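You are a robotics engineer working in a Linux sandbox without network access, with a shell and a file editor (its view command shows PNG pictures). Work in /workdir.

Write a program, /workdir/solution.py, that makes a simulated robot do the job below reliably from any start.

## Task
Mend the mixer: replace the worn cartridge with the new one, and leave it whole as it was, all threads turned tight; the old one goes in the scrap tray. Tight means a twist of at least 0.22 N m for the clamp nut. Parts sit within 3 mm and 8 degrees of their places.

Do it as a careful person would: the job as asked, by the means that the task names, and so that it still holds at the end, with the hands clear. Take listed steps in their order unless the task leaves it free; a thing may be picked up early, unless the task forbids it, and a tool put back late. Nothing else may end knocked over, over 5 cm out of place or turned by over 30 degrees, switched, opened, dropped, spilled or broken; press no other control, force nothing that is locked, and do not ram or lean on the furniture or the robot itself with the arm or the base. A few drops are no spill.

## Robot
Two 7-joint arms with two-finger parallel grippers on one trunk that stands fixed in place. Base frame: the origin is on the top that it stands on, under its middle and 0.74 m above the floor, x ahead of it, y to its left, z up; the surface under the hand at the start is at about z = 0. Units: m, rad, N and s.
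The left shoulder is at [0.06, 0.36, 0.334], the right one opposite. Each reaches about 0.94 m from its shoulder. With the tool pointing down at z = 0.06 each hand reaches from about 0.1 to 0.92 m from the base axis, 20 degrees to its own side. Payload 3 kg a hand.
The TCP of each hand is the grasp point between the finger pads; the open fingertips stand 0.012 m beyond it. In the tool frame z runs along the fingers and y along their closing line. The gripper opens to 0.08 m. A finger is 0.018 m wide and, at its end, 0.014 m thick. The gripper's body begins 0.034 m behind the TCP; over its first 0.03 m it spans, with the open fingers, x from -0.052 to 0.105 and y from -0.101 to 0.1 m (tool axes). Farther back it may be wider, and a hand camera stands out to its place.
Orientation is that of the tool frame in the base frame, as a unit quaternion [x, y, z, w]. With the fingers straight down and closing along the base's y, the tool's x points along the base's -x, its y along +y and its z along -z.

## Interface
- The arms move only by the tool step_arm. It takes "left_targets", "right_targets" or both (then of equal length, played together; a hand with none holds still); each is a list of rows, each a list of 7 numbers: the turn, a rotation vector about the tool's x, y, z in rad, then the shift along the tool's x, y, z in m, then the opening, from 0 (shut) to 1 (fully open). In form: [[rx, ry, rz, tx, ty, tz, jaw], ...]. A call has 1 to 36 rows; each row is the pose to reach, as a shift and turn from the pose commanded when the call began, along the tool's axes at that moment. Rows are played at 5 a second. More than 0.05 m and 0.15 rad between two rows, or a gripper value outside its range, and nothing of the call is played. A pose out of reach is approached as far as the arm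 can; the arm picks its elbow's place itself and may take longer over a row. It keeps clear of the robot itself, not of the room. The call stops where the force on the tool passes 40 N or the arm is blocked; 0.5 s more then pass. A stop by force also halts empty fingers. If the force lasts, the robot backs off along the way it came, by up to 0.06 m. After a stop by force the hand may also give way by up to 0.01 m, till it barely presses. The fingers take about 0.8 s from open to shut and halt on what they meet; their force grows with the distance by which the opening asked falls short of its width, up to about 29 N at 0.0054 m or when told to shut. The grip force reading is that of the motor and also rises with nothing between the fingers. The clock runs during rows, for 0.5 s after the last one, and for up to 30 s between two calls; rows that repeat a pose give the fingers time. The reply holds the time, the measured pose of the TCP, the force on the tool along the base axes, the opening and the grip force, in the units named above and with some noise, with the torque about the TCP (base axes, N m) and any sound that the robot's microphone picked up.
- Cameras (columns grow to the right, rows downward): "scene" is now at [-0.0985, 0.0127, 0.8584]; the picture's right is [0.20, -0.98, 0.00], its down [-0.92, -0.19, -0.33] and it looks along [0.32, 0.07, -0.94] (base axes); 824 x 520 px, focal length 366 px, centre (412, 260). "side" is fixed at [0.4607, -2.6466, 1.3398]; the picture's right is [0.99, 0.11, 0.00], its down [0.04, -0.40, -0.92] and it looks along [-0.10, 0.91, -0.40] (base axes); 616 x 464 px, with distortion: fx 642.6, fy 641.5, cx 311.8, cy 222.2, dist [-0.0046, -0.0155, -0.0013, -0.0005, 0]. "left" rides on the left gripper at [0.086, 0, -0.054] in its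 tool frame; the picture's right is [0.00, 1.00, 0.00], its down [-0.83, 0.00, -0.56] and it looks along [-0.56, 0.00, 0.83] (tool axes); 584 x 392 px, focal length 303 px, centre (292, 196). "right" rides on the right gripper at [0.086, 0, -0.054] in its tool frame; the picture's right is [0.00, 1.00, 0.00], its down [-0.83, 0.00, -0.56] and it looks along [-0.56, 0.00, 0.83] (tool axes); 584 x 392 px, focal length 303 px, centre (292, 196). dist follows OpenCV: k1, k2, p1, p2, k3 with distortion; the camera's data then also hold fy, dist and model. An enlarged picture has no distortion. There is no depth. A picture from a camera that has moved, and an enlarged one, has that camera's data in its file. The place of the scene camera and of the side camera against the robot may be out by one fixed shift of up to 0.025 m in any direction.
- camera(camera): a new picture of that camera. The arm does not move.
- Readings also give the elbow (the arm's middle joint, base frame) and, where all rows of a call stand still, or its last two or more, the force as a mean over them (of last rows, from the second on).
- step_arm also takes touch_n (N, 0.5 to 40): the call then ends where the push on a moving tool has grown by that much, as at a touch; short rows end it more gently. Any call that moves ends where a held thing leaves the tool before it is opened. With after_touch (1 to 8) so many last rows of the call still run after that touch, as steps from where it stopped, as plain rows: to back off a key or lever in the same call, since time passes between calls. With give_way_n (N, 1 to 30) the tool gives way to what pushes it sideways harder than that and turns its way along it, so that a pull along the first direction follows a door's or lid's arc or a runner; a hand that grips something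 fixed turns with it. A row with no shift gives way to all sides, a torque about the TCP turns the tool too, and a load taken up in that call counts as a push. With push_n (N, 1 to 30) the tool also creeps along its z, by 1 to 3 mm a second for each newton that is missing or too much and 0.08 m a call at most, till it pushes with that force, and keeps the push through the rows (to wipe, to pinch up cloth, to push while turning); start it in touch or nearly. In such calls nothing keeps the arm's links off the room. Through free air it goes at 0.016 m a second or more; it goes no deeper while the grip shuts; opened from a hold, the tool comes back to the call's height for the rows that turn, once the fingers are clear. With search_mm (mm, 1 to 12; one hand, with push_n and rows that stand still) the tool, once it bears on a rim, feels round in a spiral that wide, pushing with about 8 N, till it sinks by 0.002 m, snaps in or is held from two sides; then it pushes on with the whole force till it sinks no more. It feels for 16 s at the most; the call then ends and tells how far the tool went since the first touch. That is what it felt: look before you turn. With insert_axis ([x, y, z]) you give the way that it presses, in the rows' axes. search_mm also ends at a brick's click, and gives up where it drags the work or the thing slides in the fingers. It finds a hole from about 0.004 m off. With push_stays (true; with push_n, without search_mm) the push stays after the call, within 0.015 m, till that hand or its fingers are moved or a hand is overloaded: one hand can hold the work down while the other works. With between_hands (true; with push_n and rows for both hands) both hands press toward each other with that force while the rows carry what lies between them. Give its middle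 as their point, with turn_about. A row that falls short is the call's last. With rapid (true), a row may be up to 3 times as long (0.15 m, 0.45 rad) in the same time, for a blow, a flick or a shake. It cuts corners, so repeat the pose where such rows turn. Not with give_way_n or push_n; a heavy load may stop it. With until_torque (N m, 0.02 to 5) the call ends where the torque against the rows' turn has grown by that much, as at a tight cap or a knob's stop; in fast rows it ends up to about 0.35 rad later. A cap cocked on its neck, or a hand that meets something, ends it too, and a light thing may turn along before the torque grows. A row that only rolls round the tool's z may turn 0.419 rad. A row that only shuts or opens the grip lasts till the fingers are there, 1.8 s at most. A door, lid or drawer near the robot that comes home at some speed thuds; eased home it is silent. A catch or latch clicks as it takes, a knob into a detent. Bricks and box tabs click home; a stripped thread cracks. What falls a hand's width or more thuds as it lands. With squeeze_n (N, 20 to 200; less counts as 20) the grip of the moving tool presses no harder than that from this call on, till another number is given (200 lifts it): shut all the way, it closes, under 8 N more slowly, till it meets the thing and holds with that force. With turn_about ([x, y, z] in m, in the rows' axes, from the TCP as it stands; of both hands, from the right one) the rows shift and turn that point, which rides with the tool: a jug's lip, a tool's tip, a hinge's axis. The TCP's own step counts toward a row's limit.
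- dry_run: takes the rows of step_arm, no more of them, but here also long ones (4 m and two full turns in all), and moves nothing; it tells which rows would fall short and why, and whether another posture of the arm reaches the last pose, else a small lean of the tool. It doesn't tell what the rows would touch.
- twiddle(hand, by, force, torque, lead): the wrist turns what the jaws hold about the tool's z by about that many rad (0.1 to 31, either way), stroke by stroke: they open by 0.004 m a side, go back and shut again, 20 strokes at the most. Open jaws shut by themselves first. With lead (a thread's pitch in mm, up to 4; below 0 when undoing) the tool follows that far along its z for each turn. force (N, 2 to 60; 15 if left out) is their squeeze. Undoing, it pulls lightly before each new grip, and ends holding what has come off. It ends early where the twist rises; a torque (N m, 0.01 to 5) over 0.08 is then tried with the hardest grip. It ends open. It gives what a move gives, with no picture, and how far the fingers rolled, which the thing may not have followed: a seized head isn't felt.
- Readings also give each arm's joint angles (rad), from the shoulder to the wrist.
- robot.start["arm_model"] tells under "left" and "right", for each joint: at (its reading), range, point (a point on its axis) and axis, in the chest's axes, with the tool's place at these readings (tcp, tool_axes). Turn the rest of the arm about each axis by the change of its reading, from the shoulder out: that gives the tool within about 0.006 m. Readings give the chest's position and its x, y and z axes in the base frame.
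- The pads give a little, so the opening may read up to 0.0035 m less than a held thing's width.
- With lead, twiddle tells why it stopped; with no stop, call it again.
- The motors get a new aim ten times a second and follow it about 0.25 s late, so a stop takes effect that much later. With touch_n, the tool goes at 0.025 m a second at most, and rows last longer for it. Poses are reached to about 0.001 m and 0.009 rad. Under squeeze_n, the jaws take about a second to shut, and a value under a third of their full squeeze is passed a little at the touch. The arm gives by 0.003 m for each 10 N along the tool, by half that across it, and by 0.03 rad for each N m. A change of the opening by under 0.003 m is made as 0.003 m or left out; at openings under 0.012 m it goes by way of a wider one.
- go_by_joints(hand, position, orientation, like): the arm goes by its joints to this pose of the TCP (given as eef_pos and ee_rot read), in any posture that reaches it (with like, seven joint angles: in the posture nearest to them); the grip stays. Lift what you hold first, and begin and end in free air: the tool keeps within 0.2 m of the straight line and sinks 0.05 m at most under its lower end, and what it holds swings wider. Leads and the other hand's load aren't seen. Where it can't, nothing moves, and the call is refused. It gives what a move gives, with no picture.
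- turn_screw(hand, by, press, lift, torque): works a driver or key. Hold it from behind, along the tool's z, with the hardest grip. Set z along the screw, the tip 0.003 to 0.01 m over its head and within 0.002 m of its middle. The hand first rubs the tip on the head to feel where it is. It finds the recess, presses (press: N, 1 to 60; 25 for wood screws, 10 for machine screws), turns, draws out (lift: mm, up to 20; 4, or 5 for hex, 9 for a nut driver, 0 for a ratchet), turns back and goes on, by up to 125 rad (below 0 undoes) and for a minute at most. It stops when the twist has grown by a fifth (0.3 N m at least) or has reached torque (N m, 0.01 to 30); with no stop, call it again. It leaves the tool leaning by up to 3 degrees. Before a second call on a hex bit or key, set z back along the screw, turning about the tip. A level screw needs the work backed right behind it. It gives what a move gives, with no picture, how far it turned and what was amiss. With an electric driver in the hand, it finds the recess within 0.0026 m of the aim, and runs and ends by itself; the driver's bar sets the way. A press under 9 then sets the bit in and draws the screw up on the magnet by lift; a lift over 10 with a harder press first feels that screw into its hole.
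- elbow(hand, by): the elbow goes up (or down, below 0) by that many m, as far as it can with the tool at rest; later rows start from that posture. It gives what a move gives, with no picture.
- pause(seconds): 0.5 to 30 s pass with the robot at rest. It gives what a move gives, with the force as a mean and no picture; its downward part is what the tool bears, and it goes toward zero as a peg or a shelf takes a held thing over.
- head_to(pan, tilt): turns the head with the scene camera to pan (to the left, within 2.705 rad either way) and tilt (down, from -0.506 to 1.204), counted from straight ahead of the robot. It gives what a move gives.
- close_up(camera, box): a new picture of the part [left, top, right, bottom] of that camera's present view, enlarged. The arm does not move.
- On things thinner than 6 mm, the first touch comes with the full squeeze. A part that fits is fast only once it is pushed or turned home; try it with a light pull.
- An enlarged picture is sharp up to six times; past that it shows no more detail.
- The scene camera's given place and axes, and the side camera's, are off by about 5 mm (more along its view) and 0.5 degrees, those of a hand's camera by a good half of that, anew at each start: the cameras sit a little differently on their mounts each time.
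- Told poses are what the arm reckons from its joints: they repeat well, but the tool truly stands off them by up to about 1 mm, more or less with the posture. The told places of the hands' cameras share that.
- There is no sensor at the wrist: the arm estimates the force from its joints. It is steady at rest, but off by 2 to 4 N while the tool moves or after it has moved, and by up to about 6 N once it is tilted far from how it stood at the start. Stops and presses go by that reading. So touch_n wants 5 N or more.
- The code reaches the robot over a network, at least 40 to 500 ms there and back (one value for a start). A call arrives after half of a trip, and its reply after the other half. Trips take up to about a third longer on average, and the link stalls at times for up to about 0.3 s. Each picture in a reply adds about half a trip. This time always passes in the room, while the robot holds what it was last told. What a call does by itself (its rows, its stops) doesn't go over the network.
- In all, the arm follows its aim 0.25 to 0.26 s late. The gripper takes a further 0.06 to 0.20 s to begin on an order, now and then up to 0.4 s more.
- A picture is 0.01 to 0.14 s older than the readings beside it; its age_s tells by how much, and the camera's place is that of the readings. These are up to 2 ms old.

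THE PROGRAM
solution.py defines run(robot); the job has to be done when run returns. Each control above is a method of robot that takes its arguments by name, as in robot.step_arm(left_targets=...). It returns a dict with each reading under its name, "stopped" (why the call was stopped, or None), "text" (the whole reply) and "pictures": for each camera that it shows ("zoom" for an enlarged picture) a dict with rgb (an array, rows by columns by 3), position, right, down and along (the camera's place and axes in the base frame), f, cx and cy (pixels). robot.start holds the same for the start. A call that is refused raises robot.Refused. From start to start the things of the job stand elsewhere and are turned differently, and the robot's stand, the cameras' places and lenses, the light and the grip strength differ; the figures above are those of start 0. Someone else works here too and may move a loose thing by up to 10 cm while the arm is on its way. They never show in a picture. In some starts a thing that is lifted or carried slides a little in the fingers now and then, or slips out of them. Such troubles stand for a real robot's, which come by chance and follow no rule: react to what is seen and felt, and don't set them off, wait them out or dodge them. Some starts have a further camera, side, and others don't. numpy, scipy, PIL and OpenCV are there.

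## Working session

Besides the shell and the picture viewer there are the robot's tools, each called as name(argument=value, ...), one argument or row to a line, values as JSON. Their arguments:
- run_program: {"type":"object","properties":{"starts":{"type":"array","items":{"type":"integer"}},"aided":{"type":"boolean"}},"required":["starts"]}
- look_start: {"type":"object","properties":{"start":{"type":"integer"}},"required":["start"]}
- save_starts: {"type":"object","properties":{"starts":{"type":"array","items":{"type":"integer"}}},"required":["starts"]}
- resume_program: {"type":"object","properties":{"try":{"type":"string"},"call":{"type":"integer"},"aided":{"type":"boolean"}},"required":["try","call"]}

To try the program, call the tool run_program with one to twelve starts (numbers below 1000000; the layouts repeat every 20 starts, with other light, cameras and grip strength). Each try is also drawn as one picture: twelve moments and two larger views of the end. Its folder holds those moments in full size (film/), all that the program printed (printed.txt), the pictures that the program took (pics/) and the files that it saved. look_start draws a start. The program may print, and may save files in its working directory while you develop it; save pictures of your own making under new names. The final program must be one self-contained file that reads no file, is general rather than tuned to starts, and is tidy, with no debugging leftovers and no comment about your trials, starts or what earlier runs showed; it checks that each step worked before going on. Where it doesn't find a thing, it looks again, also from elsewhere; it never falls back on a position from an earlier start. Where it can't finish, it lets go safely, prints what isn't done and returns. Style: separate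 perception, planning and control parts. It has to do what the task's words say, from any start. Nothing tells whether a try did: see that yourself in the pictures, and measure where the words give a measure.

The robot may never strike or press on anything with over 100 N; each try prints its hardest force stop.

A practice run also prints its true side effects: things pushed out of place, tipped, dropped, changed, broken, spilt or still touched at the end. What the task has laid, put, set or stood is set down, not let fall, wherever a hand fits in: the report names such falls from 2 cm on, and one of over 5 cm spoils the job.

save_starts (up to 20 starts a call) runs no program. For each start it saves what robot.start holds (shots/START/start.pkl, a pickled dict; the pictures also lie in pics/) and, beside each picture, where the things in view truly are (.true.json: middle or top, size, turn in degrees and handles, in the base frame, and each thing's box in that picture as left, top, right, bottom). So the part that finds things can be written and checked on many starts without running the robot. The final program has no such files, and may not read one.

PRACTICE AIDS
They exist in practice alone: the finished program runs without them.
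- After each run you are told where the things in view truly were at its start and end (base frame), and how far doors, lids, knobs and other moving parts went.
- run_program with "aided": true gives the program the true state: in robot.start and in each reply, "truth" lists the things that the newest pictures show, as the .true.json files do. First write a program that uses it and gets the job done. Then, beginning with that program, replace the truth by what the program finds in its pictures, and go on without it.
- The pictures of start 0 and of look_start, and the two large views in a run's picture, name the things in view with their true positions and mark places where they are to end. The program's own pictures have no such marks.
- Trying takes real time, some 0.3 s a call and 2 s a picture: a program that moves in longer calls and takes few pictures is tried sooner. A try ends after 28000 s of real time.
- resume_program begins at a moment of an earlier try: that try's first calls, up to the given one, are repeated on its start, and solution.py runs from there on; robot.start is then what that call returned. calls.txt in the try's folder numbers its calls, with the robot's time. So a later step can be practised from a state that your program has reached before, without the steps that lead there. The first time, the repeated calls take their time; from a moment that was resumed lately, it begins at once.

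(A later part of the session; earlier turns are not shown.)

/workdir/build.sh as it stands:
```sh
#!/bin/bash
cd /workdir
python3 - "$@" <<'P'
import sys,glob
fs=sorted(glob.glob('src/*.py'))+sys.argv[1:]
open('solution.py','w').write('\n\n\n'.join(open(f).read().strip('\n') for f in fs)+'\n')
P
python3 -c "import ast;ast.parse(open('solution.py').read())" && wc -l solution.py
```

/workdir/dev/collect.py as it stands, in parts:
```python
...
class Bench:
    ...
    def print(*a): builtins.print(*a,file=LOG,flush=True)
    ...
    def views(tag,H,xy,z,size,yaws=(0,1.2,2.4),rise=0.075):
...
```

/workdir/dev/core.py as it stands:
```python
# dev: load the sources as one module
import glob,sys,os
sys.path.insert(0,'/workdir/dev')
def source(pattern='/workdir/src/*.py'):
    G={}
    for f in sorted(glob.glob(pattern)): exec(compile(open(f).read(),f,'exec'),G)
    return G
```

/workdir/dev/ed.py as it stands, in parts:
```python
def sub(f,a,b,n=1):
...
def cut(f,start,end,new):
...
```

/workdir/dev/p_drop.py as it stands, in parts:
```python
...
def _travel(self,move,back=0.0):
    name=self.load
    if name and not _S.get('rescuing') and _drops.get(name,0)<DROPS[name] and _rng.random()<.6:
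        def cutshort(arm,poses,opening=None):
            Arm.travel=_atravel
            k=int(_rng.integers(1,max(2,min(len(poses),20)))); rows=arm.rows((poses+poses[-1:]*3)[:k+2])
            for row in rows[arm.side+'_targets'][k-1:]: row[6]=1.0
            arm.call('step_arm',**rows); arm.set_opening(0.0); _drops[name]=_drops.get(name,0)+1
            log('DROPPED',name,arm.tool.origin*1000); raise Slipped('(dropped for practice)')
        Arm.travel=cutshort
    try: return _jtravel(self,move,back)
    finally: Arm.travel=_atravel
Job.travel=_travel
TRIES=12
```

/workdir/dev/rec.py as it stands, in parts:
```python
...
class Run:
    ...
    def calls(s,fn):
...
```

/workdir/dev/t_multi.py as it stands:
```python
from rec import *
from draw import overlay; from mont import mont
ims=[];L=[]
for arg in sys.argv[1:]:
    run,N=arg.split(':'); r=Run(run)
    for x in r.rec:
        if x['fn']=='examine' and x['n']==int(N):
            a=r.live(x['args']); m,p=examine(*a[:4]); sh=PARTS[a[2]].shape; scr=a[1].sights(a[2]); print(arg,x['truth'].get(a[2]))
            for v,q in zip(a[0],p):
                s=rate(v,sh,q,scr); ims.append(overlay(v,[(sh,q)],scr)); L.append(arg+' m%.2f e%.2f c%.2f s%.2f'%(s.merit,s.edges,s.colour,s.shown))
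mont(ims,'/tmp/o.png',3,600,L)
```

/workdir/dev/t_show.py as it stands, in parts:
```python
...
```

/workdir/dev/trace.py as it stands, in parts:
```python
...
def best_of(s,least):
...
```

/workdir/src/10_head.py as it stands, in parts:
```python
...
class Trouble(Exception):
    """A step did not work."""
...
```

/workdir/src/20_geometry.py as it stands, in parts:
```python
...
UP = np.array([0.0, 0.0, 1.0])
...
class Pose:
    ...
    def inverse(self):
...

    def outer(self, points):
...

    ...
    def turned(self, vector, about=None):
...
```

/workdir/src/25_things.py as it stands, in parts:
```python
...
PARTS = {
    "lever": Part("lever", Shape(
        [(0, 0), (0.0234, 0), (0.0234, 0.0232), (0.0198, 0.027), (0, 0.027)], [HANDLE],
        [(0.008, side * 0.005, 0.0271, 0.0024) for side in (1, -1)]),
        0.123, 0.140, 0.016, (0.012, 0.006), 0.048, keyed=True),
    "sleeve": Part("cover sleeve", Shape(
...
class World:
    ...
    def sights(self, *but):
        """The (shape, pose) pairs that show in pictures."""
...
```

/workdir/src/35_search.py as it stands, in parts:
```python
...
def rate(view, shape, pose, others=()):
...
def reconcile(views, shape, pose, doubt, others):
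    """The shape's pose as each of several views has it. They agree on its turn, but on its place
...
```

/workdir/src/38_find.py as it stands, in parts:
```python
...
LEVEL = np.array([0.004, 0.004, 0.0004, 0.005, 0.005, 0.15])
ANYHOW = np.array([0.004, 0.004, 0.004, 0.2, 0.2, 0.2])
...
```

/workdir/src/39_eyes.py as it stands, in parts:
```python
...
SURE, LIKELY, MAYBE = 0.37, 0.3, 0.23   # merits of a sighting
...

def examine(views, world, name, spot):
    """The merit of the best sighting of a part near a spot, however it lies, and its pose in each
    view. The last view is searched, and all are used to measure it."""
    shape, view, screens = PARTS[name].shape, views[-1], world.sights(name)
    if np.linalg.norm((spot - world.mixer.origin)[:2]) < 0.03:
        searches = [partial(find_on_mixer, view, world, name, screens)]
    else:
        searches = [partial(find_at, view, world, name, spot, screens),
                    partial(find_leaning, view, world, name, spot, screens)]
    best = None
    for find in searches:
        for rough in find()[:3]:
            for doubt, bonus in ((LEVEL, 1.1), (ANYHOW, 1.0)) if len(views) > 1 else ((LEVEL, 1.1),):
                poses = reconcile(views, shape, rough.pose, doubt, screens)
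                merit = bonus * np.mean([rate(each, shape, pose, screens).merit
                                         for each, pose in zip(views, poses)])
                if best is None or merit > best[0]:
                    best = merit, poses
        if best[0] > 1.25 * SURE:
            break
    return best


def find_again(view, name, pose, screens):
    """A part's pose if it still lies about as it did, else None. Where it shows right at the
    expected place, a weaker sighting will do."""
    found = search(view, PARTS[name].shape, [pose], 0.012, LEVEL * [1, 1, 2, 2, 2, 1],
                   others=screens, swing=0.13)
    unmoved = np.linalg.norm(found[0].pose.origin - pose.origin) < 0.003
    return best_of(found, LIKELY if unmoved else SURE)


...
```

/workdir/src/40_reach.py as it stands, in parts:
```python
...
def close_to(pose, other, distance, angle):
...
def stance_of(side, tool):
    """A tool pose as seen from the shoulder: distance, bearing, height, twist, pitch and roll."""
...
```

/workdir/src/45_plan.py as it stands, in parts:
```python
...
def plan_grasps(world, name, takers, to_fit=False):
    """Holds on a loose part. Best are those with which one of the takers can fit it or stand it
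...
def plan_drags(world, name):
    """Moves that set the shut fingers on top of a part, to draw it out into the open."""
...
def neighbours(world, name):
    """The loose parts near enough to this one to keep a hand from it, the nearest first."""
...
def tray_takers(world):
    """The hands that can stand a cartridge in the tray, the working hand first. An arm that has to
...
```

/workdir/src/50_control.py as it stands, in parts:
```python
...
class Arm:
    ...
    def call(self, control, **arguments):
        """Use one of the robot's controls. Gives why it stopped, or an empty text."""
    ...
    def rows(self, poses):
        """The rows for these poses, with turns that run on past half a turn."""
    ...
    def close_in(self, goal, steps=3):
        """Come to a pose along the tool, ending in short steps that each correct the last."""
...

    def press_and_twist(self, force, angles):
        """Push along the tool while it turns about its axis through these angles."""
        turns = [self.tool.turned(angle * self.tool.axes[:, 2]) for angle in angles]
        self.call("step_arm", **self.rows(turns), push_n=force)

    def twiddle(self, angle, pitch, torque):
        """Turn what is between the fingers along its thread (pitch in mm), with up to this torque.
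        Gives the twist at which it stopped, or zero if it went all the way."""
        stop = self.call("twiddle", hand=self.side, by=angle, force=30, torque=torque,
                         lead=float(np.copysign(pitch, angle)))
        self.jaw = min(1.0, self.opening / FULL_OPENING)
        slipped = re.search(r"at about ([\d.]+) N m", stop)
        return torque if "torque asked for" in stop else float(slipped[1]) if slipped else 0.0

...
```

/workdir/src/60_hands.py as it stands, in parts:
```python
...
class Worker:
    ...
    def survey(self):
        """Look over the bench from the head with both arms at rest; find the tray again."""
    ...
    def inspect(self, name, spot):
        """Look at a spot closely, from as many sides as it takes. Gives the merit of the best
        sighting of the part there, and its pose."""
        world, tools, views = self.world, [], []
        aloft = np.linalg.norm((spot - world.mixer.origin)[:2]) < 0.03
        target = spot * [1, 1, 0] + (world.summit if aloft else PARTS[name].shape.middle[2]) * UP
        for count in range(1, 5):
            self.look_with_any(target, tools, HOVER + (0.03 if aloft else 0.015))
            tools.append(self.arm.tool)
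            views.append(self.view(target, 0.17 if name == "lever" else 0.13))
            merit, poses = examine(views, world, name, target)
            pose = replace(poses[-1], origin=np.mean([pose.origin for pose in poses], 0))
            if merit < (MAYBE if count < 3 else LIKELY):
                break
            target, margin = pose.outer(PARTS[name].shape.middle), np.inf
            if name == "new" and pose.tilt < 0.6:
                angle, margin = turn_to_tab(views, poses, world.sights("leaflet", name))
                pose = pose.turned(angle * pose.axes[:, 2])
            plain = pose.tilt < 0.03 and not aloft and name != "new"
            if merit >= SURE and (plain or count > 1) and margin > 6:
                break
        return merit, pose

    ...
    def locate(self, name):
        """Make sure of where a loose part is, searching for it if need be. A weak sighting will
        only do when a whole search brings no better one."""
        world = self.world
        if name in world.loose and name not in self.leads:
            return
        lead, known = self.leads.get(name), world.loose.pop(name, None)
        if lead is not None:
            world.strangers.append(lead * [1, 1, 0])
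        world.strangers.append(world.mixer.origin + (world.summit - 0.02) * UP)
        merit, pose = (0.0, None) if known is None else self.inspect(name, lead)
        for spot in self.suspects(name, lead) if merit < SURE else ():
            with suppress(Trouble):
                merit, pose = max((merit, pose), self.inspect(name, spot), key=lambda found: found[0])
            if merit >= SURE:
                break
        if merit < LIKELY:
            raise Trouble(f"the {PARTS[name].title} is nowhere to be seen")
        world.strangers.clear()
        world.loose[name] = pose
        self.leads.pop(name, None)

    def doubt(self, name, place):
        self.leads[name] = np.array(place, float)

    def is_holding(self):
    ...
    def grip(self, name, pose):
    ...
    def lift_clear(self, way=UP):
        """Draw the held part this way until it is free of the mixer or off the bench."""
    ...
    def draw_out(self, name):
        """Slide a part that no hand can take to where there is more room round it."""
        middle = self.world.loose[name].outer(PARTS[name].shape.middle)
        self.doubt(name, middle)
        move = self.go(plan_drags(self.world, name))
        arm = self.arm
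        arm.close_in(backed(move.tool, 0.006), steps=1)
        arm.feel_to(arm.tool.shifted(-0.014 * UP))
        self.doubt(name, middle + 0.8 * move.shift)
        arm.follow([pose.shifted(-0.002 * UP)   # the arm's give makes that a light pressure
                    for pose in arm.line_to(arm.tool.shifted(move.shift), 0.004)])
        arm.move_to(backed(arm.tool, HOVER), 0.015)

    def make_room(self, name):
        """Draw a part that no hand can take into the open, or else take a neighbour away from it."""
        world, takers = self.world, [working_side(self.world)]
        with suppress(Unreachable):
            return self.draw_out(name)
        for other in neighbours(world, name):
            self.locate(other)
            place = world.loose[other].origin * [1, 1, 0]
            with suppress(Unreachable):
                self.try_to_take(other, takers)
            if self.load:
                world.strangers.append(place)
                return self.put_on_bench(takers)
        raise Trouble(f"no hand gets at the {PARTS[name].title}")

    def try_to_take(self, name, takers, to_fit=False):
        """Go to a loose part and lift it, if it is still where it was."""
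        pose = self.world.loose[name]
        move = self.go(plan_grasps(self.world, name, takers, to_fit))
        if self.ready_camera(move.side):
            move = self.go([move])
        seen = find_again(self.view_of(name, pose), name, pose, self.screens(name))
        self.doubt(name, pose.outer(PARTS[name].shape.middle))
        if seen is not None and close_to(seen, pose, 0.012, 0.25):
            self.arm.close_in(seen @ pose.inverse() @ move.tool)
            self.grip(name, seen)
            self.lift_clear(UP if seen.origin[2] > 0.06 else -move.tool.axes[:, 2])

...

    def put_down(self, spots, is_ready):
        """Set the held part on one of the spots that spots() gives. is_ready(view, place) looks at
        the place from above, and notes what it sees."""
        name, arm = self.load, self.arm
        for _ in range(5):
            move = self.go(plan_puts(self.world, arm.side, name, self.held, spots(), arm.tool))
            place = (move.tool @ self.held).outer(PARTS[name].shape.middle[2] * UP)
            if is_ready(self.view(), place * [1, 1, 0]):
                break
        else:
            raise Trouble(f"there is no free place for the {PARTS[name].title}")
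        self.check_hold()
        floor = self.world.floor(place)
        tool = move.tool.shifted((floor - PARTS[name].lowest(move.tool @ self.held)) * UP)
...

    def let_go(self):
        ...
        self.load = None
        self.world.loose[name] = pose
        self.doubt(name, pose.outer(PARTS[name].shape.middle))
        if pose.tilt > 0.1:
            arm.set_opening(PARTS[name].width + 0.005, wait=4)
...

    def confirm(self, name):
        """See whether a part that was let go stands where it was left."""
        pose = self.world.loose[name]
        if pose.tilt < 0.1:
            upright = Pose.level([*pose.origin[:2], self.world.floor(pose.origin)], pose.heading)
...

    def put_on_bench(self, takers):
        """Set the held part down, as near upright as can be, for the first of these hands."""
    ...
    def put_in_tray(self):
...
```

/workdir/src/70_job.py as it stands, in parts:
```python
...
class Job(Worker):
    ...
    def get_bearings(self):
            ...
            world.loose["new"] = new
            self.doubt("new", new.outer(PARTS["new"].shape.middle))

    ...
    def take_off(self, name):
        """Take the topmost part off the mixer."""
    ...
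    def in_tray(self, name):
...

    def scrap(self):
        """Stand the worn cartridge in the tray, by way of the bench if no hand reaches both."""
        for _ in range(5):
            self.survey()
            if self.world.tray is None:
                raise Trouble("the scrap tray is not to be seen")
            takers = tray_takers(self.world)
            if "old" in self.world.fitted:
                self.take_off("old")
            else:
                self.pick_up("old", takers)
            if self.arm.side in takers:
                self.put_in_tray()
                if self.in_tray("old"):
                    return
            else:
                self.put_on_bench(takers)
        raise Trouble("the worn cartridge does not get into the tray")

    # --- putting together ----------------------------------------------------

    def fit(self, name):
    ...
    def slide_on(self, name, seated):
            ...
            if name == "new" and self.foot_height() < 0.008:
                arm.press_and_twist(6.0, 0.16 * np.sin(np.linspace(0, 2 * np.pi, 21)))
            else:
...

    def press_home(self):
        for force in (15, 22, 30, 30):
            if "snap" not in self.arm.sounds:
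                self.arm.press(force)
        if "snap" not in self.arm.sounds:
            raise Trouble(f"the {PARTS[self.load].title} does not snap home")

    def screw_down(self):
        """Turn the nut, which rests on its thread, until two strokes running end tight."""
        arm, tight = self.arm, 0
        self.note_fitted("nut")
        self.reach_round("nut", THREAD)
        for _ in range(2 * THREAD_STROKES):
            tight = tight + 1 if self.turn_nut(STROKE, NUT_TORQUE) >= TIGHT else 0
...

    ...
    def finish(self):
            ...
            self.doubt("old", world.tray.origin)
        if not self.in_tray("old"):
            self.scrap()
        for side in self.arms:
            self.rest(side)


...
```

View /tmp/o.png

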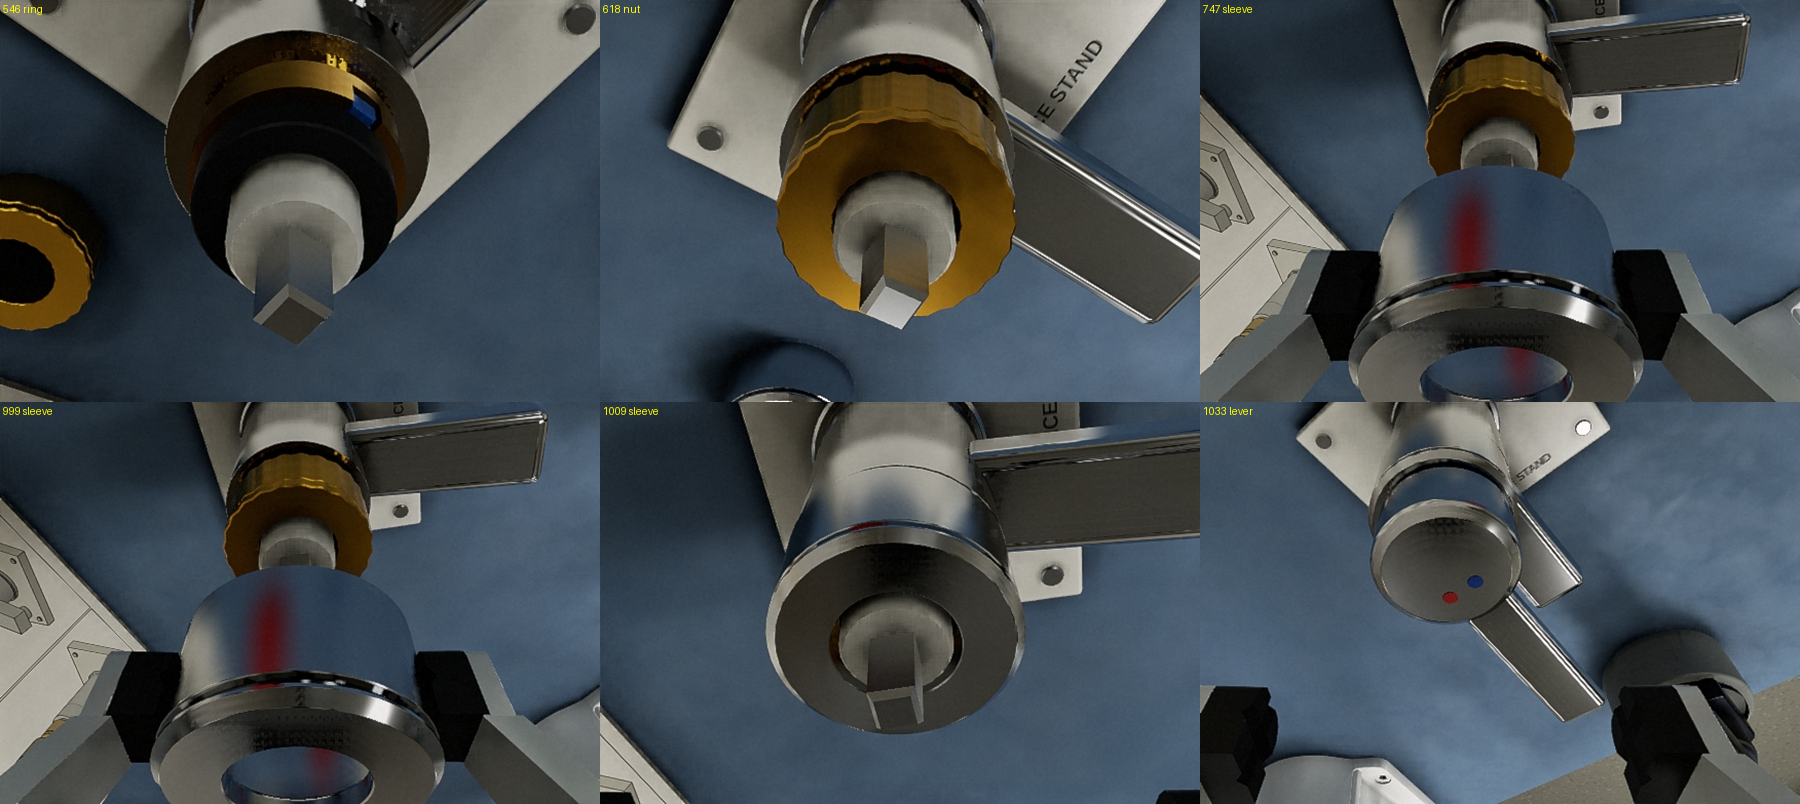

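```bash
cd /workdir/dev; cat > t_tmp.py <<'E'
from ed import *
# straight push, with fallbacks
cut('src/70_job.py','    def press_home(self):','    def screw_down','''    def press_home(self):
        """Push the held part straight down, ever harder and at last with a wriggle, until it snaps."""
        arm, part = self.arm, PARTS[self.load]
        pushes = [partial(arm.press, force, give_way_n=2) for force in (17, 24, 30)]
        pushes += [partial(arm.press_and_twist, 28, 0.02 if part.keyed else 0.4),
                   partial(arm.press, 30, search_mm=2)]
        for push in pushes:
            if "snap" not in arm.sounds:
                push()
        if "snap" not in arm.sounds:
            raise Trouble(f"the {part.title} does not snap home")

''')
sub('src/70_job.py','arm.press_and_twist(6.0, 0.16 * np.sin(np.linspace(0, 2 * np.pi, 21)))','arm.press_and_twist(6.0, 0.16)')
cut('src/50_control.py','    def press_and_twist','    def twiddle','''    def press_and_twist(self, force, swing):
        """Push along the tool while it turns about its axis, this far one way and then the other."""
        turns = [self.tool.turned(angle * self.tool.axes[:, 2])
                 for angle in swing * np.sin(np.linspace(0, 2 * np.pi, 21))]
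        self.call("step_arm", **self.rows(turns), push_n=force)

''')
# examine keeps the earlier fit
cut('src/39_eyes.py','def examine(','def find_again','''def examine(views, world, name, spot, earlier=()):
    """The merit of the best sighting of a part near a spot, however it lies, and its pose in each
    view. The last view is searched, and all are used to measure it. earlier: poses to try too."""
    shape, view, screens = PARTS[name].shape, views[-1], world.sights(name)
    if np.linalg.norm((spot - world.mixer.origin)[:2]) < 0.03:
        searches = [partial(find_on_mixer, view, world, name, screens)]
    else:
        searches = [partial(find_at, view, world, name, spot, screens),
                    partial(find_leaning, view, world, name, spot, screens)]
    best = None
    for find in searches:
        for rough in [*earlier, *(sighting.pose for sighting in find()[:3])]:
            for doubt, bonus in ((LEVEL, 1.1), (ANYHOW, 1.0)) if len(views) > 1 else ((LEVEL, 1.1),):
                poses = reconcile(views, shape, rough, doubt, screens)
                merit = bonus * np.mean([rate(each, shape, pose, screens).merit
                                         for each, pose in zip(views, poses)])
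                if best is None or merit > best[0]:
                    best = merit, poses
        if best[0] > 1.25 * SURE:
            break
    return best


''')
sub('src/39_eyes.py','return best_of(found, LIKELY if unmoved else SURE)','return best_of(found, MAYBE if unmoved else SURE)')
sub('src/60_hands.py','world, tools, views = self.world, [], []\n        aloft','world, tools, views, poses = self.world, [], [], []\n        aloft')
sub('src/60_hands.py','examine(views, world, name, target)','examine(views, world, name, target, poses[-1:])')
sub('src/60_hands.py','if merit < (MAYBE if count < 3 else LIKELY):','if merit < MAYBE:')
sub('src/60_hands.py','        if merit < LIKELY:\n','        if merit < MAYBE:\n')
# a grasp that met something
sub('src/60_hands.py','''    def doubt(self, name, place):
        self.leads[name] = np.array(place, float)
''','''    def doubt(self, name, place=None):
        """Note that a part has to be looked for, from this place on or from where it last was."""
        if place is None:
            place = self.world.loose[name].outer(PARTS[name].shape.middle)
        self.leads[name] = np.array(place, float)
''')
cut('src/60_hands.py','        self.doubt(name, pose.outer(PARTS[name].shape.middle))\n        if seen is not None and','    def put_down','''        self.doubt(name)
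        if seen is not None and close_to(seen, pose, 0.012, 0.25):
            try:
                self.arm.close_in(seen @ pose.inverse() @ move.tool)
                self.grip(name, seen)
            except Trouble:
                self.barred.append(move)
                for other in neighbours(self.world, name):
                    self.doubt(other)
                raise
            self.lift_clear(UP if seen.origin[2] > 0.06 else -move.tool.axes[:, 2])

    def pick_up(self, name, takers, to_fit=False):
        for _ in range(7):
            self.locate(name)
            for other in neighbours(self.world, name):
                self.locate(other)
            try:
                self.try_to_take(name, takers, to_fit)
            except Unreachable:
                self.make_room(name)
            if self.load:
                return
        raise Trouble(f"there is no getting hold of the {PARTS[name].title}")

''')
sub('src/60_hands.py','''            self.locate(other)
            place = world''','''            place = world''')
sub('src/60_hands.py','''        self.world.loose[name] = pose
        self.doubt(name, pose.outer(PARTS[name].shape.middle))
''','''        self.world.loose[name] = pose
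        self.doubt(name)
''')
sub('src/60_hands.py','''        self.doubt(name, middle)
''','''        self.doubt(name)
''')
sub('src/70_job.py','self.doubt("new", new.outer(PARTS["new"].shape.middle))','self.doubt("new")')
sub('src/60_hands.py','''        """See whether a part that was let go stands where it was left."""
        pose = self.world.loose[name]
        if pose.tilt < 0.1:''','''        """See whether a part that was let go stands where it was left. For the new cartridge that
        is not enough, since it takes several views to tell where its tab is."""
        pose = self.world.loose[name]
        if pose.tilt < 0.1 and name != "new":''')
# the worn cartridge may be in the tray already
cut('src/70_job.py','    def scrap(self):','    # --- putting together','''    def scrap(self):
        """Stand the worn cartridge in the tray, by way of the bench if no hand reaches both."""
        world = self.world
        for _ in range(6):
            if "old" not in world.fitted and self.in_tray("old"):
                return
            self.survey()
            if world.tray is None:
                raise Trouble("the scrap tray is not to be seen")
            takers = tray_takers(world)
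            if "old" in world.fitted:
                self.take_off("old")
            else:
                self.pick_up("old", takers)
            if self.arm.side in takers:
                self.put_in_tray()
            else:
                self.put_on_bench(takers)
        raise Trouble("the worn cartridge does not get into the tray")

''')
sub('src/70_job.py','''        if not self.in_tray("old"):
            self.scrap()
''','''        self.scrap()
''')
E
python3 t_tmp.py; sed -i 's/examine(\*a\[:4\])/examine(*a)/' t_multi.py t_show.py; cat > t_tmp.py <<'E'
from rec import *
R=Run('032_start47'); last=None
for n,a,t in R.calls('examine'):
    if n>1200: break
    if a[2]=='ring' and np.linalg.norm(a[3][:2]-[.25,-.01])<.03:
        m,p=examine(*a[:4],[last] if len(a[0])>1 and last is not None else []); last=p[-1]
        print(n,len(a[0]),round(m,2),p[-1].outer(PARTS['ring'].shape.middle)*1000,round(np.degrees(p[-1].tilt)))
E
python3 t_tmp.py
```

```text
377 1 0.31 [248.1 -11.7  14.6] 33
385 2 0.36 [247.5  -9.6  11.3] 22
392 3 0.31 [248.   -9.1  11.2] 22
499 1 0.42 [247.6  -9.5  11.1] 21
503 2 0.36 [247.7  -9.6  11.1] 21
510 3 0.32 [247.6  -9.2  11. ] 21
525 1 0.27 [238.8  10.2  19.3] 106
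528 2 0.33 [247.5  -9.6  10.9] 21
535 3 0.3 [247.7  -9.3  10.9] 21
624 1 0.34 [249.6 -11.2  17.1] 31
627 2 0.23 [249.7 -10.9  17.1] 31
696 1 0.27 [247.8 -11.9  14.8] 33
700 2 0.31 [246.9  -9.4  10.5] 21
711 3 0.28 [247.6  -9.5  10.4] 21
843 1 0.25 [248.1 -11.5  14.5] 35
847 2 0.15 [248.1 -11.7  14.5] 35
929 1 0.36 [249.  -10.7  14.5] 18
932 2 0.34 [248.4 -11.2  14.5] 18
935 3 0.27 [249.  -11.   14.4] 18
1013 1 0.26 [238.9  10.   19.3] 105
1016 2 0.28 [247.6  -9.2  10.3] 20
1027 3 0.26 [247.4  -9.4  10.4] 20
1084 1 0.36 [248.8 -10.7  14.4] 19
1087 2 0.34 [248.4 -11.4  14.3] 19
1090 3 0.27 [249.  -11.3  14.3] 19
1149 1 0.28 [239.   10.7  19.4] 105
1152 2 0.24 [247.5  -8.7  10. ] 20
1163 3 0.24 [247.4  -9.2  10.1] 20
```

```bash
cd /workdir
cd dev; cat > t_tmp.py <<'E'
from rec import *
R=Run('032_start47')
for n,a,t in R.calls('examine'):
    if n==503:
        m,p=examine(*a[:4]); W=a[1]; W.loose['ring']=p[-1]; W.strangers=[]
        for mv in islice(plan_grasps(W,'ring',['right'],True),3): print(mv.side,mv.tool.origin*1000,np.degrees(stance_of(mv.side,mv.tool)[3:]),mv.opening)
        for mv in islice(plan_drags(W,'ring'),2): print('drag',mv.side,mv.tool.origin*1000,np.degrees(stance_of(mv.side,mv.tool)[3:]),mv.shift*1000)
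E
python3 t_tmp.py; cd ..; sed -i "s/^DROPS=.*/DROPS=dict(lever=1,sleeve=1,nut=1,ring=1,old=1,new=2)/; s/_rng.random()<.6/_rng.random()<.5/; s/^TRIES=12/TRIES=8/" dev/p_drop.py; ./build.sh dev/trace.py dev/p_drop.py
```

```text
drag right [235.5 -11.3  37.2] [108.3  45.8   0. ] [35.4 35.4  0. ]
drag left [235.5 -11.3  37.2] [19.7 45.8  0. ] [35.4 35.4  0. ]
2455 solution.py
```

run_program(
  starts=[60,61,62,63,65,66,68,70],
  aided=true,
)

```text
start 60: the program ran to its end; ended at 1622 s after 752 calls; force stops 2, the hardest at 40 N; side effects: mx old was dropped, not set down; mx nut was dropped, not set down; mx new was dropped, not set down; mx lever was dropped, not set down; picture: runs/038_start60/film.png
truly, at the start (base frame, m): new cartridge middle [0.147, 0.134, 0.036], turned 20.0 degrees; cover sleeve middle [0.282, 0.0, 0.104], turned -90.0 degrees; mixer lever middle [0.252, 0.0, 0.139], turned -90.0 degrees; scrap tray top [0.168, -0.143, 0.004], turned -115.0 degrees; mixer leaflet middle [0.551, -0.066, 0.133], turned -91.0 degrees
truly, at the end (base frame, m): new cartridge middle [0.281, 0.0, 0.104], turned -90.0 degrees; cover sleeve middle [0.282, 0.0, 0.104], turned -86.0 degrees; mixer lever middle [0.252, 0.0, 0.139], turned -90.0 degrees; worn cartridge middle [0.167, -0.141, 0.04], turned -133.0 degrees; scrap tray top [0.168, -0.143, 0.004], turned -115.0 degrees
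trying again: (dropped for practice)
trying again: a part slipped out of the right hand
trying again: (dropped for practice)
trying again: (dropped for practice)
trying again: (dropped for practice)
trying again: the right hand was stopped: stopped in row 6 (right hand): the force on the tool passed its limit at 40 N (the readings are from after the stop); the commanded pose is now the measured one
trying again: the right hand was stopped: stopped in row 10 (right hand): the force on the tool passed its limit at 40 N (the readings are from after the stop); the commanded pose is now the measured one
trying again: a part slipped out of the right hand
trying again: (dropped for practice)
The mixer is whole again, and the worn cartridge is in the scrap tray.
cpu 154 calls 752

start 61: the program ran to its end; ended at 1841 s after 869 calls; force stops 0; side effects: none; picture: runs/038_start61/film.png
truly, at the start (base frame, m): new cartridge middle [0.174, -0.03, 0.036], turned -22.0 degrees; cover sleeve middle [0.182, 0.1, 0.104], turned -90.0 degrees; mixer lever middle [0.152, 0.1, 0.139], turned -90.0 degrees; scrap tray top [0.101, -0.131, 0.004], turned -89.0 degrees; mixer leaflet middle [0.406, 0.104, 0.133], turned -101.0 degrees
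truly, at the end (base frame, m): 
trying again: (dropped for practice)
trying again: (dropped for practice)
trying again: (dropped for practice)
trying again: (dropped for practice)
trying again: (dropped for practice)
trying again: (dropped for practice)
trying again: a part slipped out of the right hand
trying again: no hand gets at the clamp nut
trying again: a part slipped out of the right hand
trying again: no hand gets at the clamp nut
trying again: no hand gets at the clamp nut
trying again: no hand gets at the clamp nut
trying again: no hand gets at the clamp nut
trying again: no hand gets at the clamp nut
Stopped: no hand gets at the clamp nut. Not done: fit the clamp nut; fit the cover sleeve; fit the lever; see that the worn cartridge is in the tray, and clear the hands
cpu 235 calls 869

start 62: the program ran to its end; ended at 967 s after 375 calls; force stops 0; side effects: mx nut on the floor; picture: runs/038_start62/film.png
truly, at the start (base frame, m): new cartridge middle [0.385, 0.057, 0.036], turned 131.0 degrees; cover sleeve middle [0.282, 0.1, 0.104], turned -90.0 degrees; mixer lever middle [0.252, 0.1, 0.139], turned -90.0 degrees; scrap tray top [0.156, -0.042, 0.004], turned -124.0 degrees; mixer leaflet middle [0.589, 0.048, 0.133], turned -88.0 degrees
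truly, at the end (base frame, m): new cartridge middle [0.385, 0.057, 0.036], turned 131.0 degrees; pressure ring middle [0.282, 0.1, 0.105], turned -90.0 degrees; cover sleeve middle [0.28, 0.26, 0.016], turned -99.0 degrees; mixer lever middle [0.29, -0.063, 0.016], turned -85.0 degrees; worn cartridge middle [0.28, 0.1, 0.104], turned -90.0 degrees; scrap tray top [0.156, -0.042, 0.004], turned -124.0 degrees
trying again: (dropped for practice)
trying again: the clamp nut is nowhere to be seen
trying again: the clamp nut is nowhere to be seen
trying again: the clamp nut is nowhere to be seen
trying again: the clamp nut is nowhere to be seen
trying again: the clamp nut is nowhere to be seen
trying again: the clamp nut is nowhere to be seen
Stopped: the clamp nut is nowhere to be seen. Not done: take off the clamp nut; take off the pressure ring; put the worn cartridge in the scrap tray; fit the new cartridge; fit the pressure ring; fit the clamp nut; fit the cover sleeve; fit the lever; see that the worn cartridge is in the tray, and clear the hands
cpu 251 calls 375

start 63: the program ran to its end; ended at 946 s after 468 calls; force stops 0; side effects: none; picture: runs/038_start63/film.png
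truly, at the start (base frame, m): new cartridge middle [0.276, 0.172, 0.036], turned -100.0 degrees; cover sleeve middle [0.232, 0.05, 0.104], turned -90.0 degrees; mixer lever middle [0.202, 0.05, 0.139], turned -90.0 degrees; scrap tray top [0.336, -0.133, 0.004], turned -75.0 degrees; mixer leaflet middle [0.574, 0.127, 0.133], turned -84.0 degrees; scrap tray middle [0.336, -0.133, 0.014], turned -75.0 degrees
truly, at the end (base frame, m): cover sleeve middle [0.232, 0.05, 0.104], turned 74.0 degrees; mixer lever middle [0.202, 0.05, 0.139], turned -91.0 degrees; worn cartridge middle [0.336, -0.133, 0.04], turned -84.0 degrees; scrap tray top [0.336, -0.133, 0.004], turned -75.0 degrees
trying again: (dropped for practice)
trying again: (dropped for practice)
trying again: (dropped for practice)
The mixer is whole again, and the worn cartridge is in the scrap tray.
cpu 52 calls 468

start 65: the program ran to its end; ended at 1326 s after 659 calls; force stops 0; side effects: mx lever was dropped, not set down; mx new was dropped, not set down; mx old was dropped, not set down; mx nut was dropped, not set down; picture: runs/038_start65/film.png
truly, at the start (base frame, m): new cartridge middle [0.123, 0.049, 0.036], turned -166.0 degrees; cover sleeve middle [0.282, 0.1, 0.104], turned -90.0 degrees; mixer lever middle [0.252, 0.1, 0.139], turned -90.0 degrees; scrap tray top [0.283, -0.2, 0.004], turned -97.0 degrees; mixer leaflet middle [0.609, 0.166, 0.133], turned -77.0 degrees
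truly, at the end (base frame, m): new cartridge middle [0.281, 0.1, 0.104], turned -90.0 degrees; cover sleeve middle [0.282, 0.1, 0.104], turned -82.0 degrees; mixer lever middle [0.252, 0.1, 0.139], turned -90.0 degrees; worn cartridge middle [0.281, -0.201, 0.04], turned -75.0 degrees; scrap tray top [0.283, -0.2, 0.004], turned -97.0 degrees
trying again: (dropped for practice)
trying again: (dropped for practice)
trying again: (dropped for practice)
trying again: (dropped for practice)
trying again: the right arm fell short
trying again: (dropped for practice)
The mixer is whole again, and the worn cartridge is in the scrap tray.
cpu 106 calls 659

start 66: the program ran to its end; ended at 810 s after 487 calls; force stops 0; side effects: none; picture: runs/038_start66/film.png
truly, at the start (base frame, m): new cartridge middle [0.135, 0.122, 0.036], turned -80.0 degrees; cover sleeve middle [0.282, 0.1, 0.104], turned -90.0 degrees; mixer lever middle [0.252, 0.1, 0.139], turned -90.0 degrees; scrap tray top [0.252, -0.094, 0.004], turned -97.0 degrees; mixer leaflet middle [0.602, 0.099, 0.133], turned -87.0 degrees
truly, at the end (base frame, m): new cartridge middle [0.045, 0.143, 0.019], turned 49.0 degrees; pressure ring middle [0.41, 0.207, 0.005], turned -98.0 degrees; clamp nut middle [0.259, 0.295, 0.011], turned -107.0 degrees; cover sleeve middle [0.4, 0.102, 0.016], turned -120.0 degrees; mixer lever middle [0.324, 0.014, 0.016], turned -103.0 degrees; worn cartridge middle [0.252, -0.095, 0.04], turned -86.0 degrees; scrap tray top [0.252, -0.094, 0.004], turned -97.0 degrees
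trying again: (dropped for practice)
trying again: (dropped for practice)
trying again: (dropped for practice)
trying again: (dropped for practice)
trying again: (dropped for practice)
trying again: no hand gets at the new cartridge
trying again: no hand gets at the new cartridge
trying again: no hand gets at the new cartridge
trying again: no hand gets at the new cartridge
trying again: no hand gets at the new cartridge
trying again: no hand gets at the new cartridge
Stopped: no hand gets at the new cartridge. Not done: fit the new cartridge; fit the pressure ring; fit the clamp nut; fit the cover sleeve; fit the lever; see that the worn cartridge is in the tray, and clear the hands
cpu 116 calls 487

start 68: the program ran to its end; ended at 1841 s after 868 calls; force stops 3, the hardest at 40 N; side effects: mx nut was dropped, not set down; mx lever was dropped, not set down; mx new was dropped, not set down; picture: runs/038_start68/film.png
truly, at the start (base frame, m): new cartridge middle [0.276, 0.157, 0.036], turned -58.0 degrees; cover sleeve middle [0.282, 0.0, 0.104], turned -90.0 degrees; mixer lever middle [0.252, 0.0, 0.139], turned -90.0 degrees; scrap tray top [0.166, -0.141, 0.004], turned -120.0 degrees; mixer leaflet middle [0.509, -0.03, 0.133], turned -110.0 degrees
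truly, at the end (base frame, m): cover sleeve middle [0.282, 0.0, 0.104], turned -83.0 degrees; mixer lever middle [0.252, -0.001, 0.139], turned -89.0 degrees; worn cartridge middle [0.166, -0.141, 0.021], turned 60.0 degrees; scrap tray top [0.166, -0.141, 0.004], turned -120.0 degrees
trying again: (dropped for practice)
trying again: (dropped for practice)
trying again: (dropped for practice)
trying again: (dropped for practice)
trying again: no hand gets at the worn cartridge
trying again: the right hand was stopped: stopped in row 8 (right hand): the force on the tool passed its limit at 40 N (the readings are from after the stop); the commanded pose is now the measured one
trying again: the right hand was stopped: stopped in row 5 (right hand): the force on the tool passed its limit at 40 N (the readings are from after the stop); the commanded pose is now the measured one
trying again: the right hand was stopped: stopped in row 11 (right hand): the force on the tool passed its limit at 40 N (the readings are from after the stop); the commanded pose is now the measured one
trying again: (dropped for practice)
trying again: (dropped for practice)
trying again: (dropped for practice)
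The mixer is whole again, and the worn cartridge is in the scrap tray.
cpu 196 calls 868

start 70: the program ran to its end; ended at 810 s after 382 calls; force stops 0; side effects: mx old was dropped, not set down; picture: runs/038_start70/film.png
truly, at the start (base frame, m): new cartridge middle [0.406, 0.185, 0.036], turned 123.0 degrees; cover sleeve middle [0.282, 0.15, 0.104], turned -90.0 degrees; mixer lever middle [0.252, 0.15, 0.139], turned -90.0 degrees; scrap tray top [0.35, -0.005, 0.004], turned -55.0 degrees; mixer leaflet middle [0.565, 0.142, 0.133], turned -86.0 degrees
truly, at the end (base frame, m): new cartridge middle [0.28, 0.15, 0.104], turned -90.0 degrees; cover sleeve middle [0.282, 0.15, 0.104], turned 1.0 degrees; mixer lever middle [0.252, 0.15, 0.139], turned -90.0 degrees; worn cartridge middle [0.34, 0.025, 0.04], turned -85.0 degrees; scrap tray top [0.35, -0.005, 0.004], turned -55.0 degrees
trying again: (dropped for practice)
trying again: (dropped for practice)
trying again: (dropped for practice)
trying again: (dropped for practice)
The mixer is whole again, and the worn cartridge is in the scrap tray.
cpu 48 calls 382
```

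```bash
cd /workdir; ls; wc -l src/*.py
```

```text
build.sh
dev
lg
m.png
m2.png
old
pics
runs
shots
solution.py
src
start0
    41 src/10_head.py
   222 src/20_geometry.py
   161 src/25_things.py
   187 src/30_view.py
   132 src/35_search.py
   123 src/38_find.py
   142 src/39_eyes.py
   199 src/40_reach.py
   272 src/45_plan.py
   138 src/50_control.py
   427 src/60_hands.py
   280 src/70_job.py
  2324 total
```

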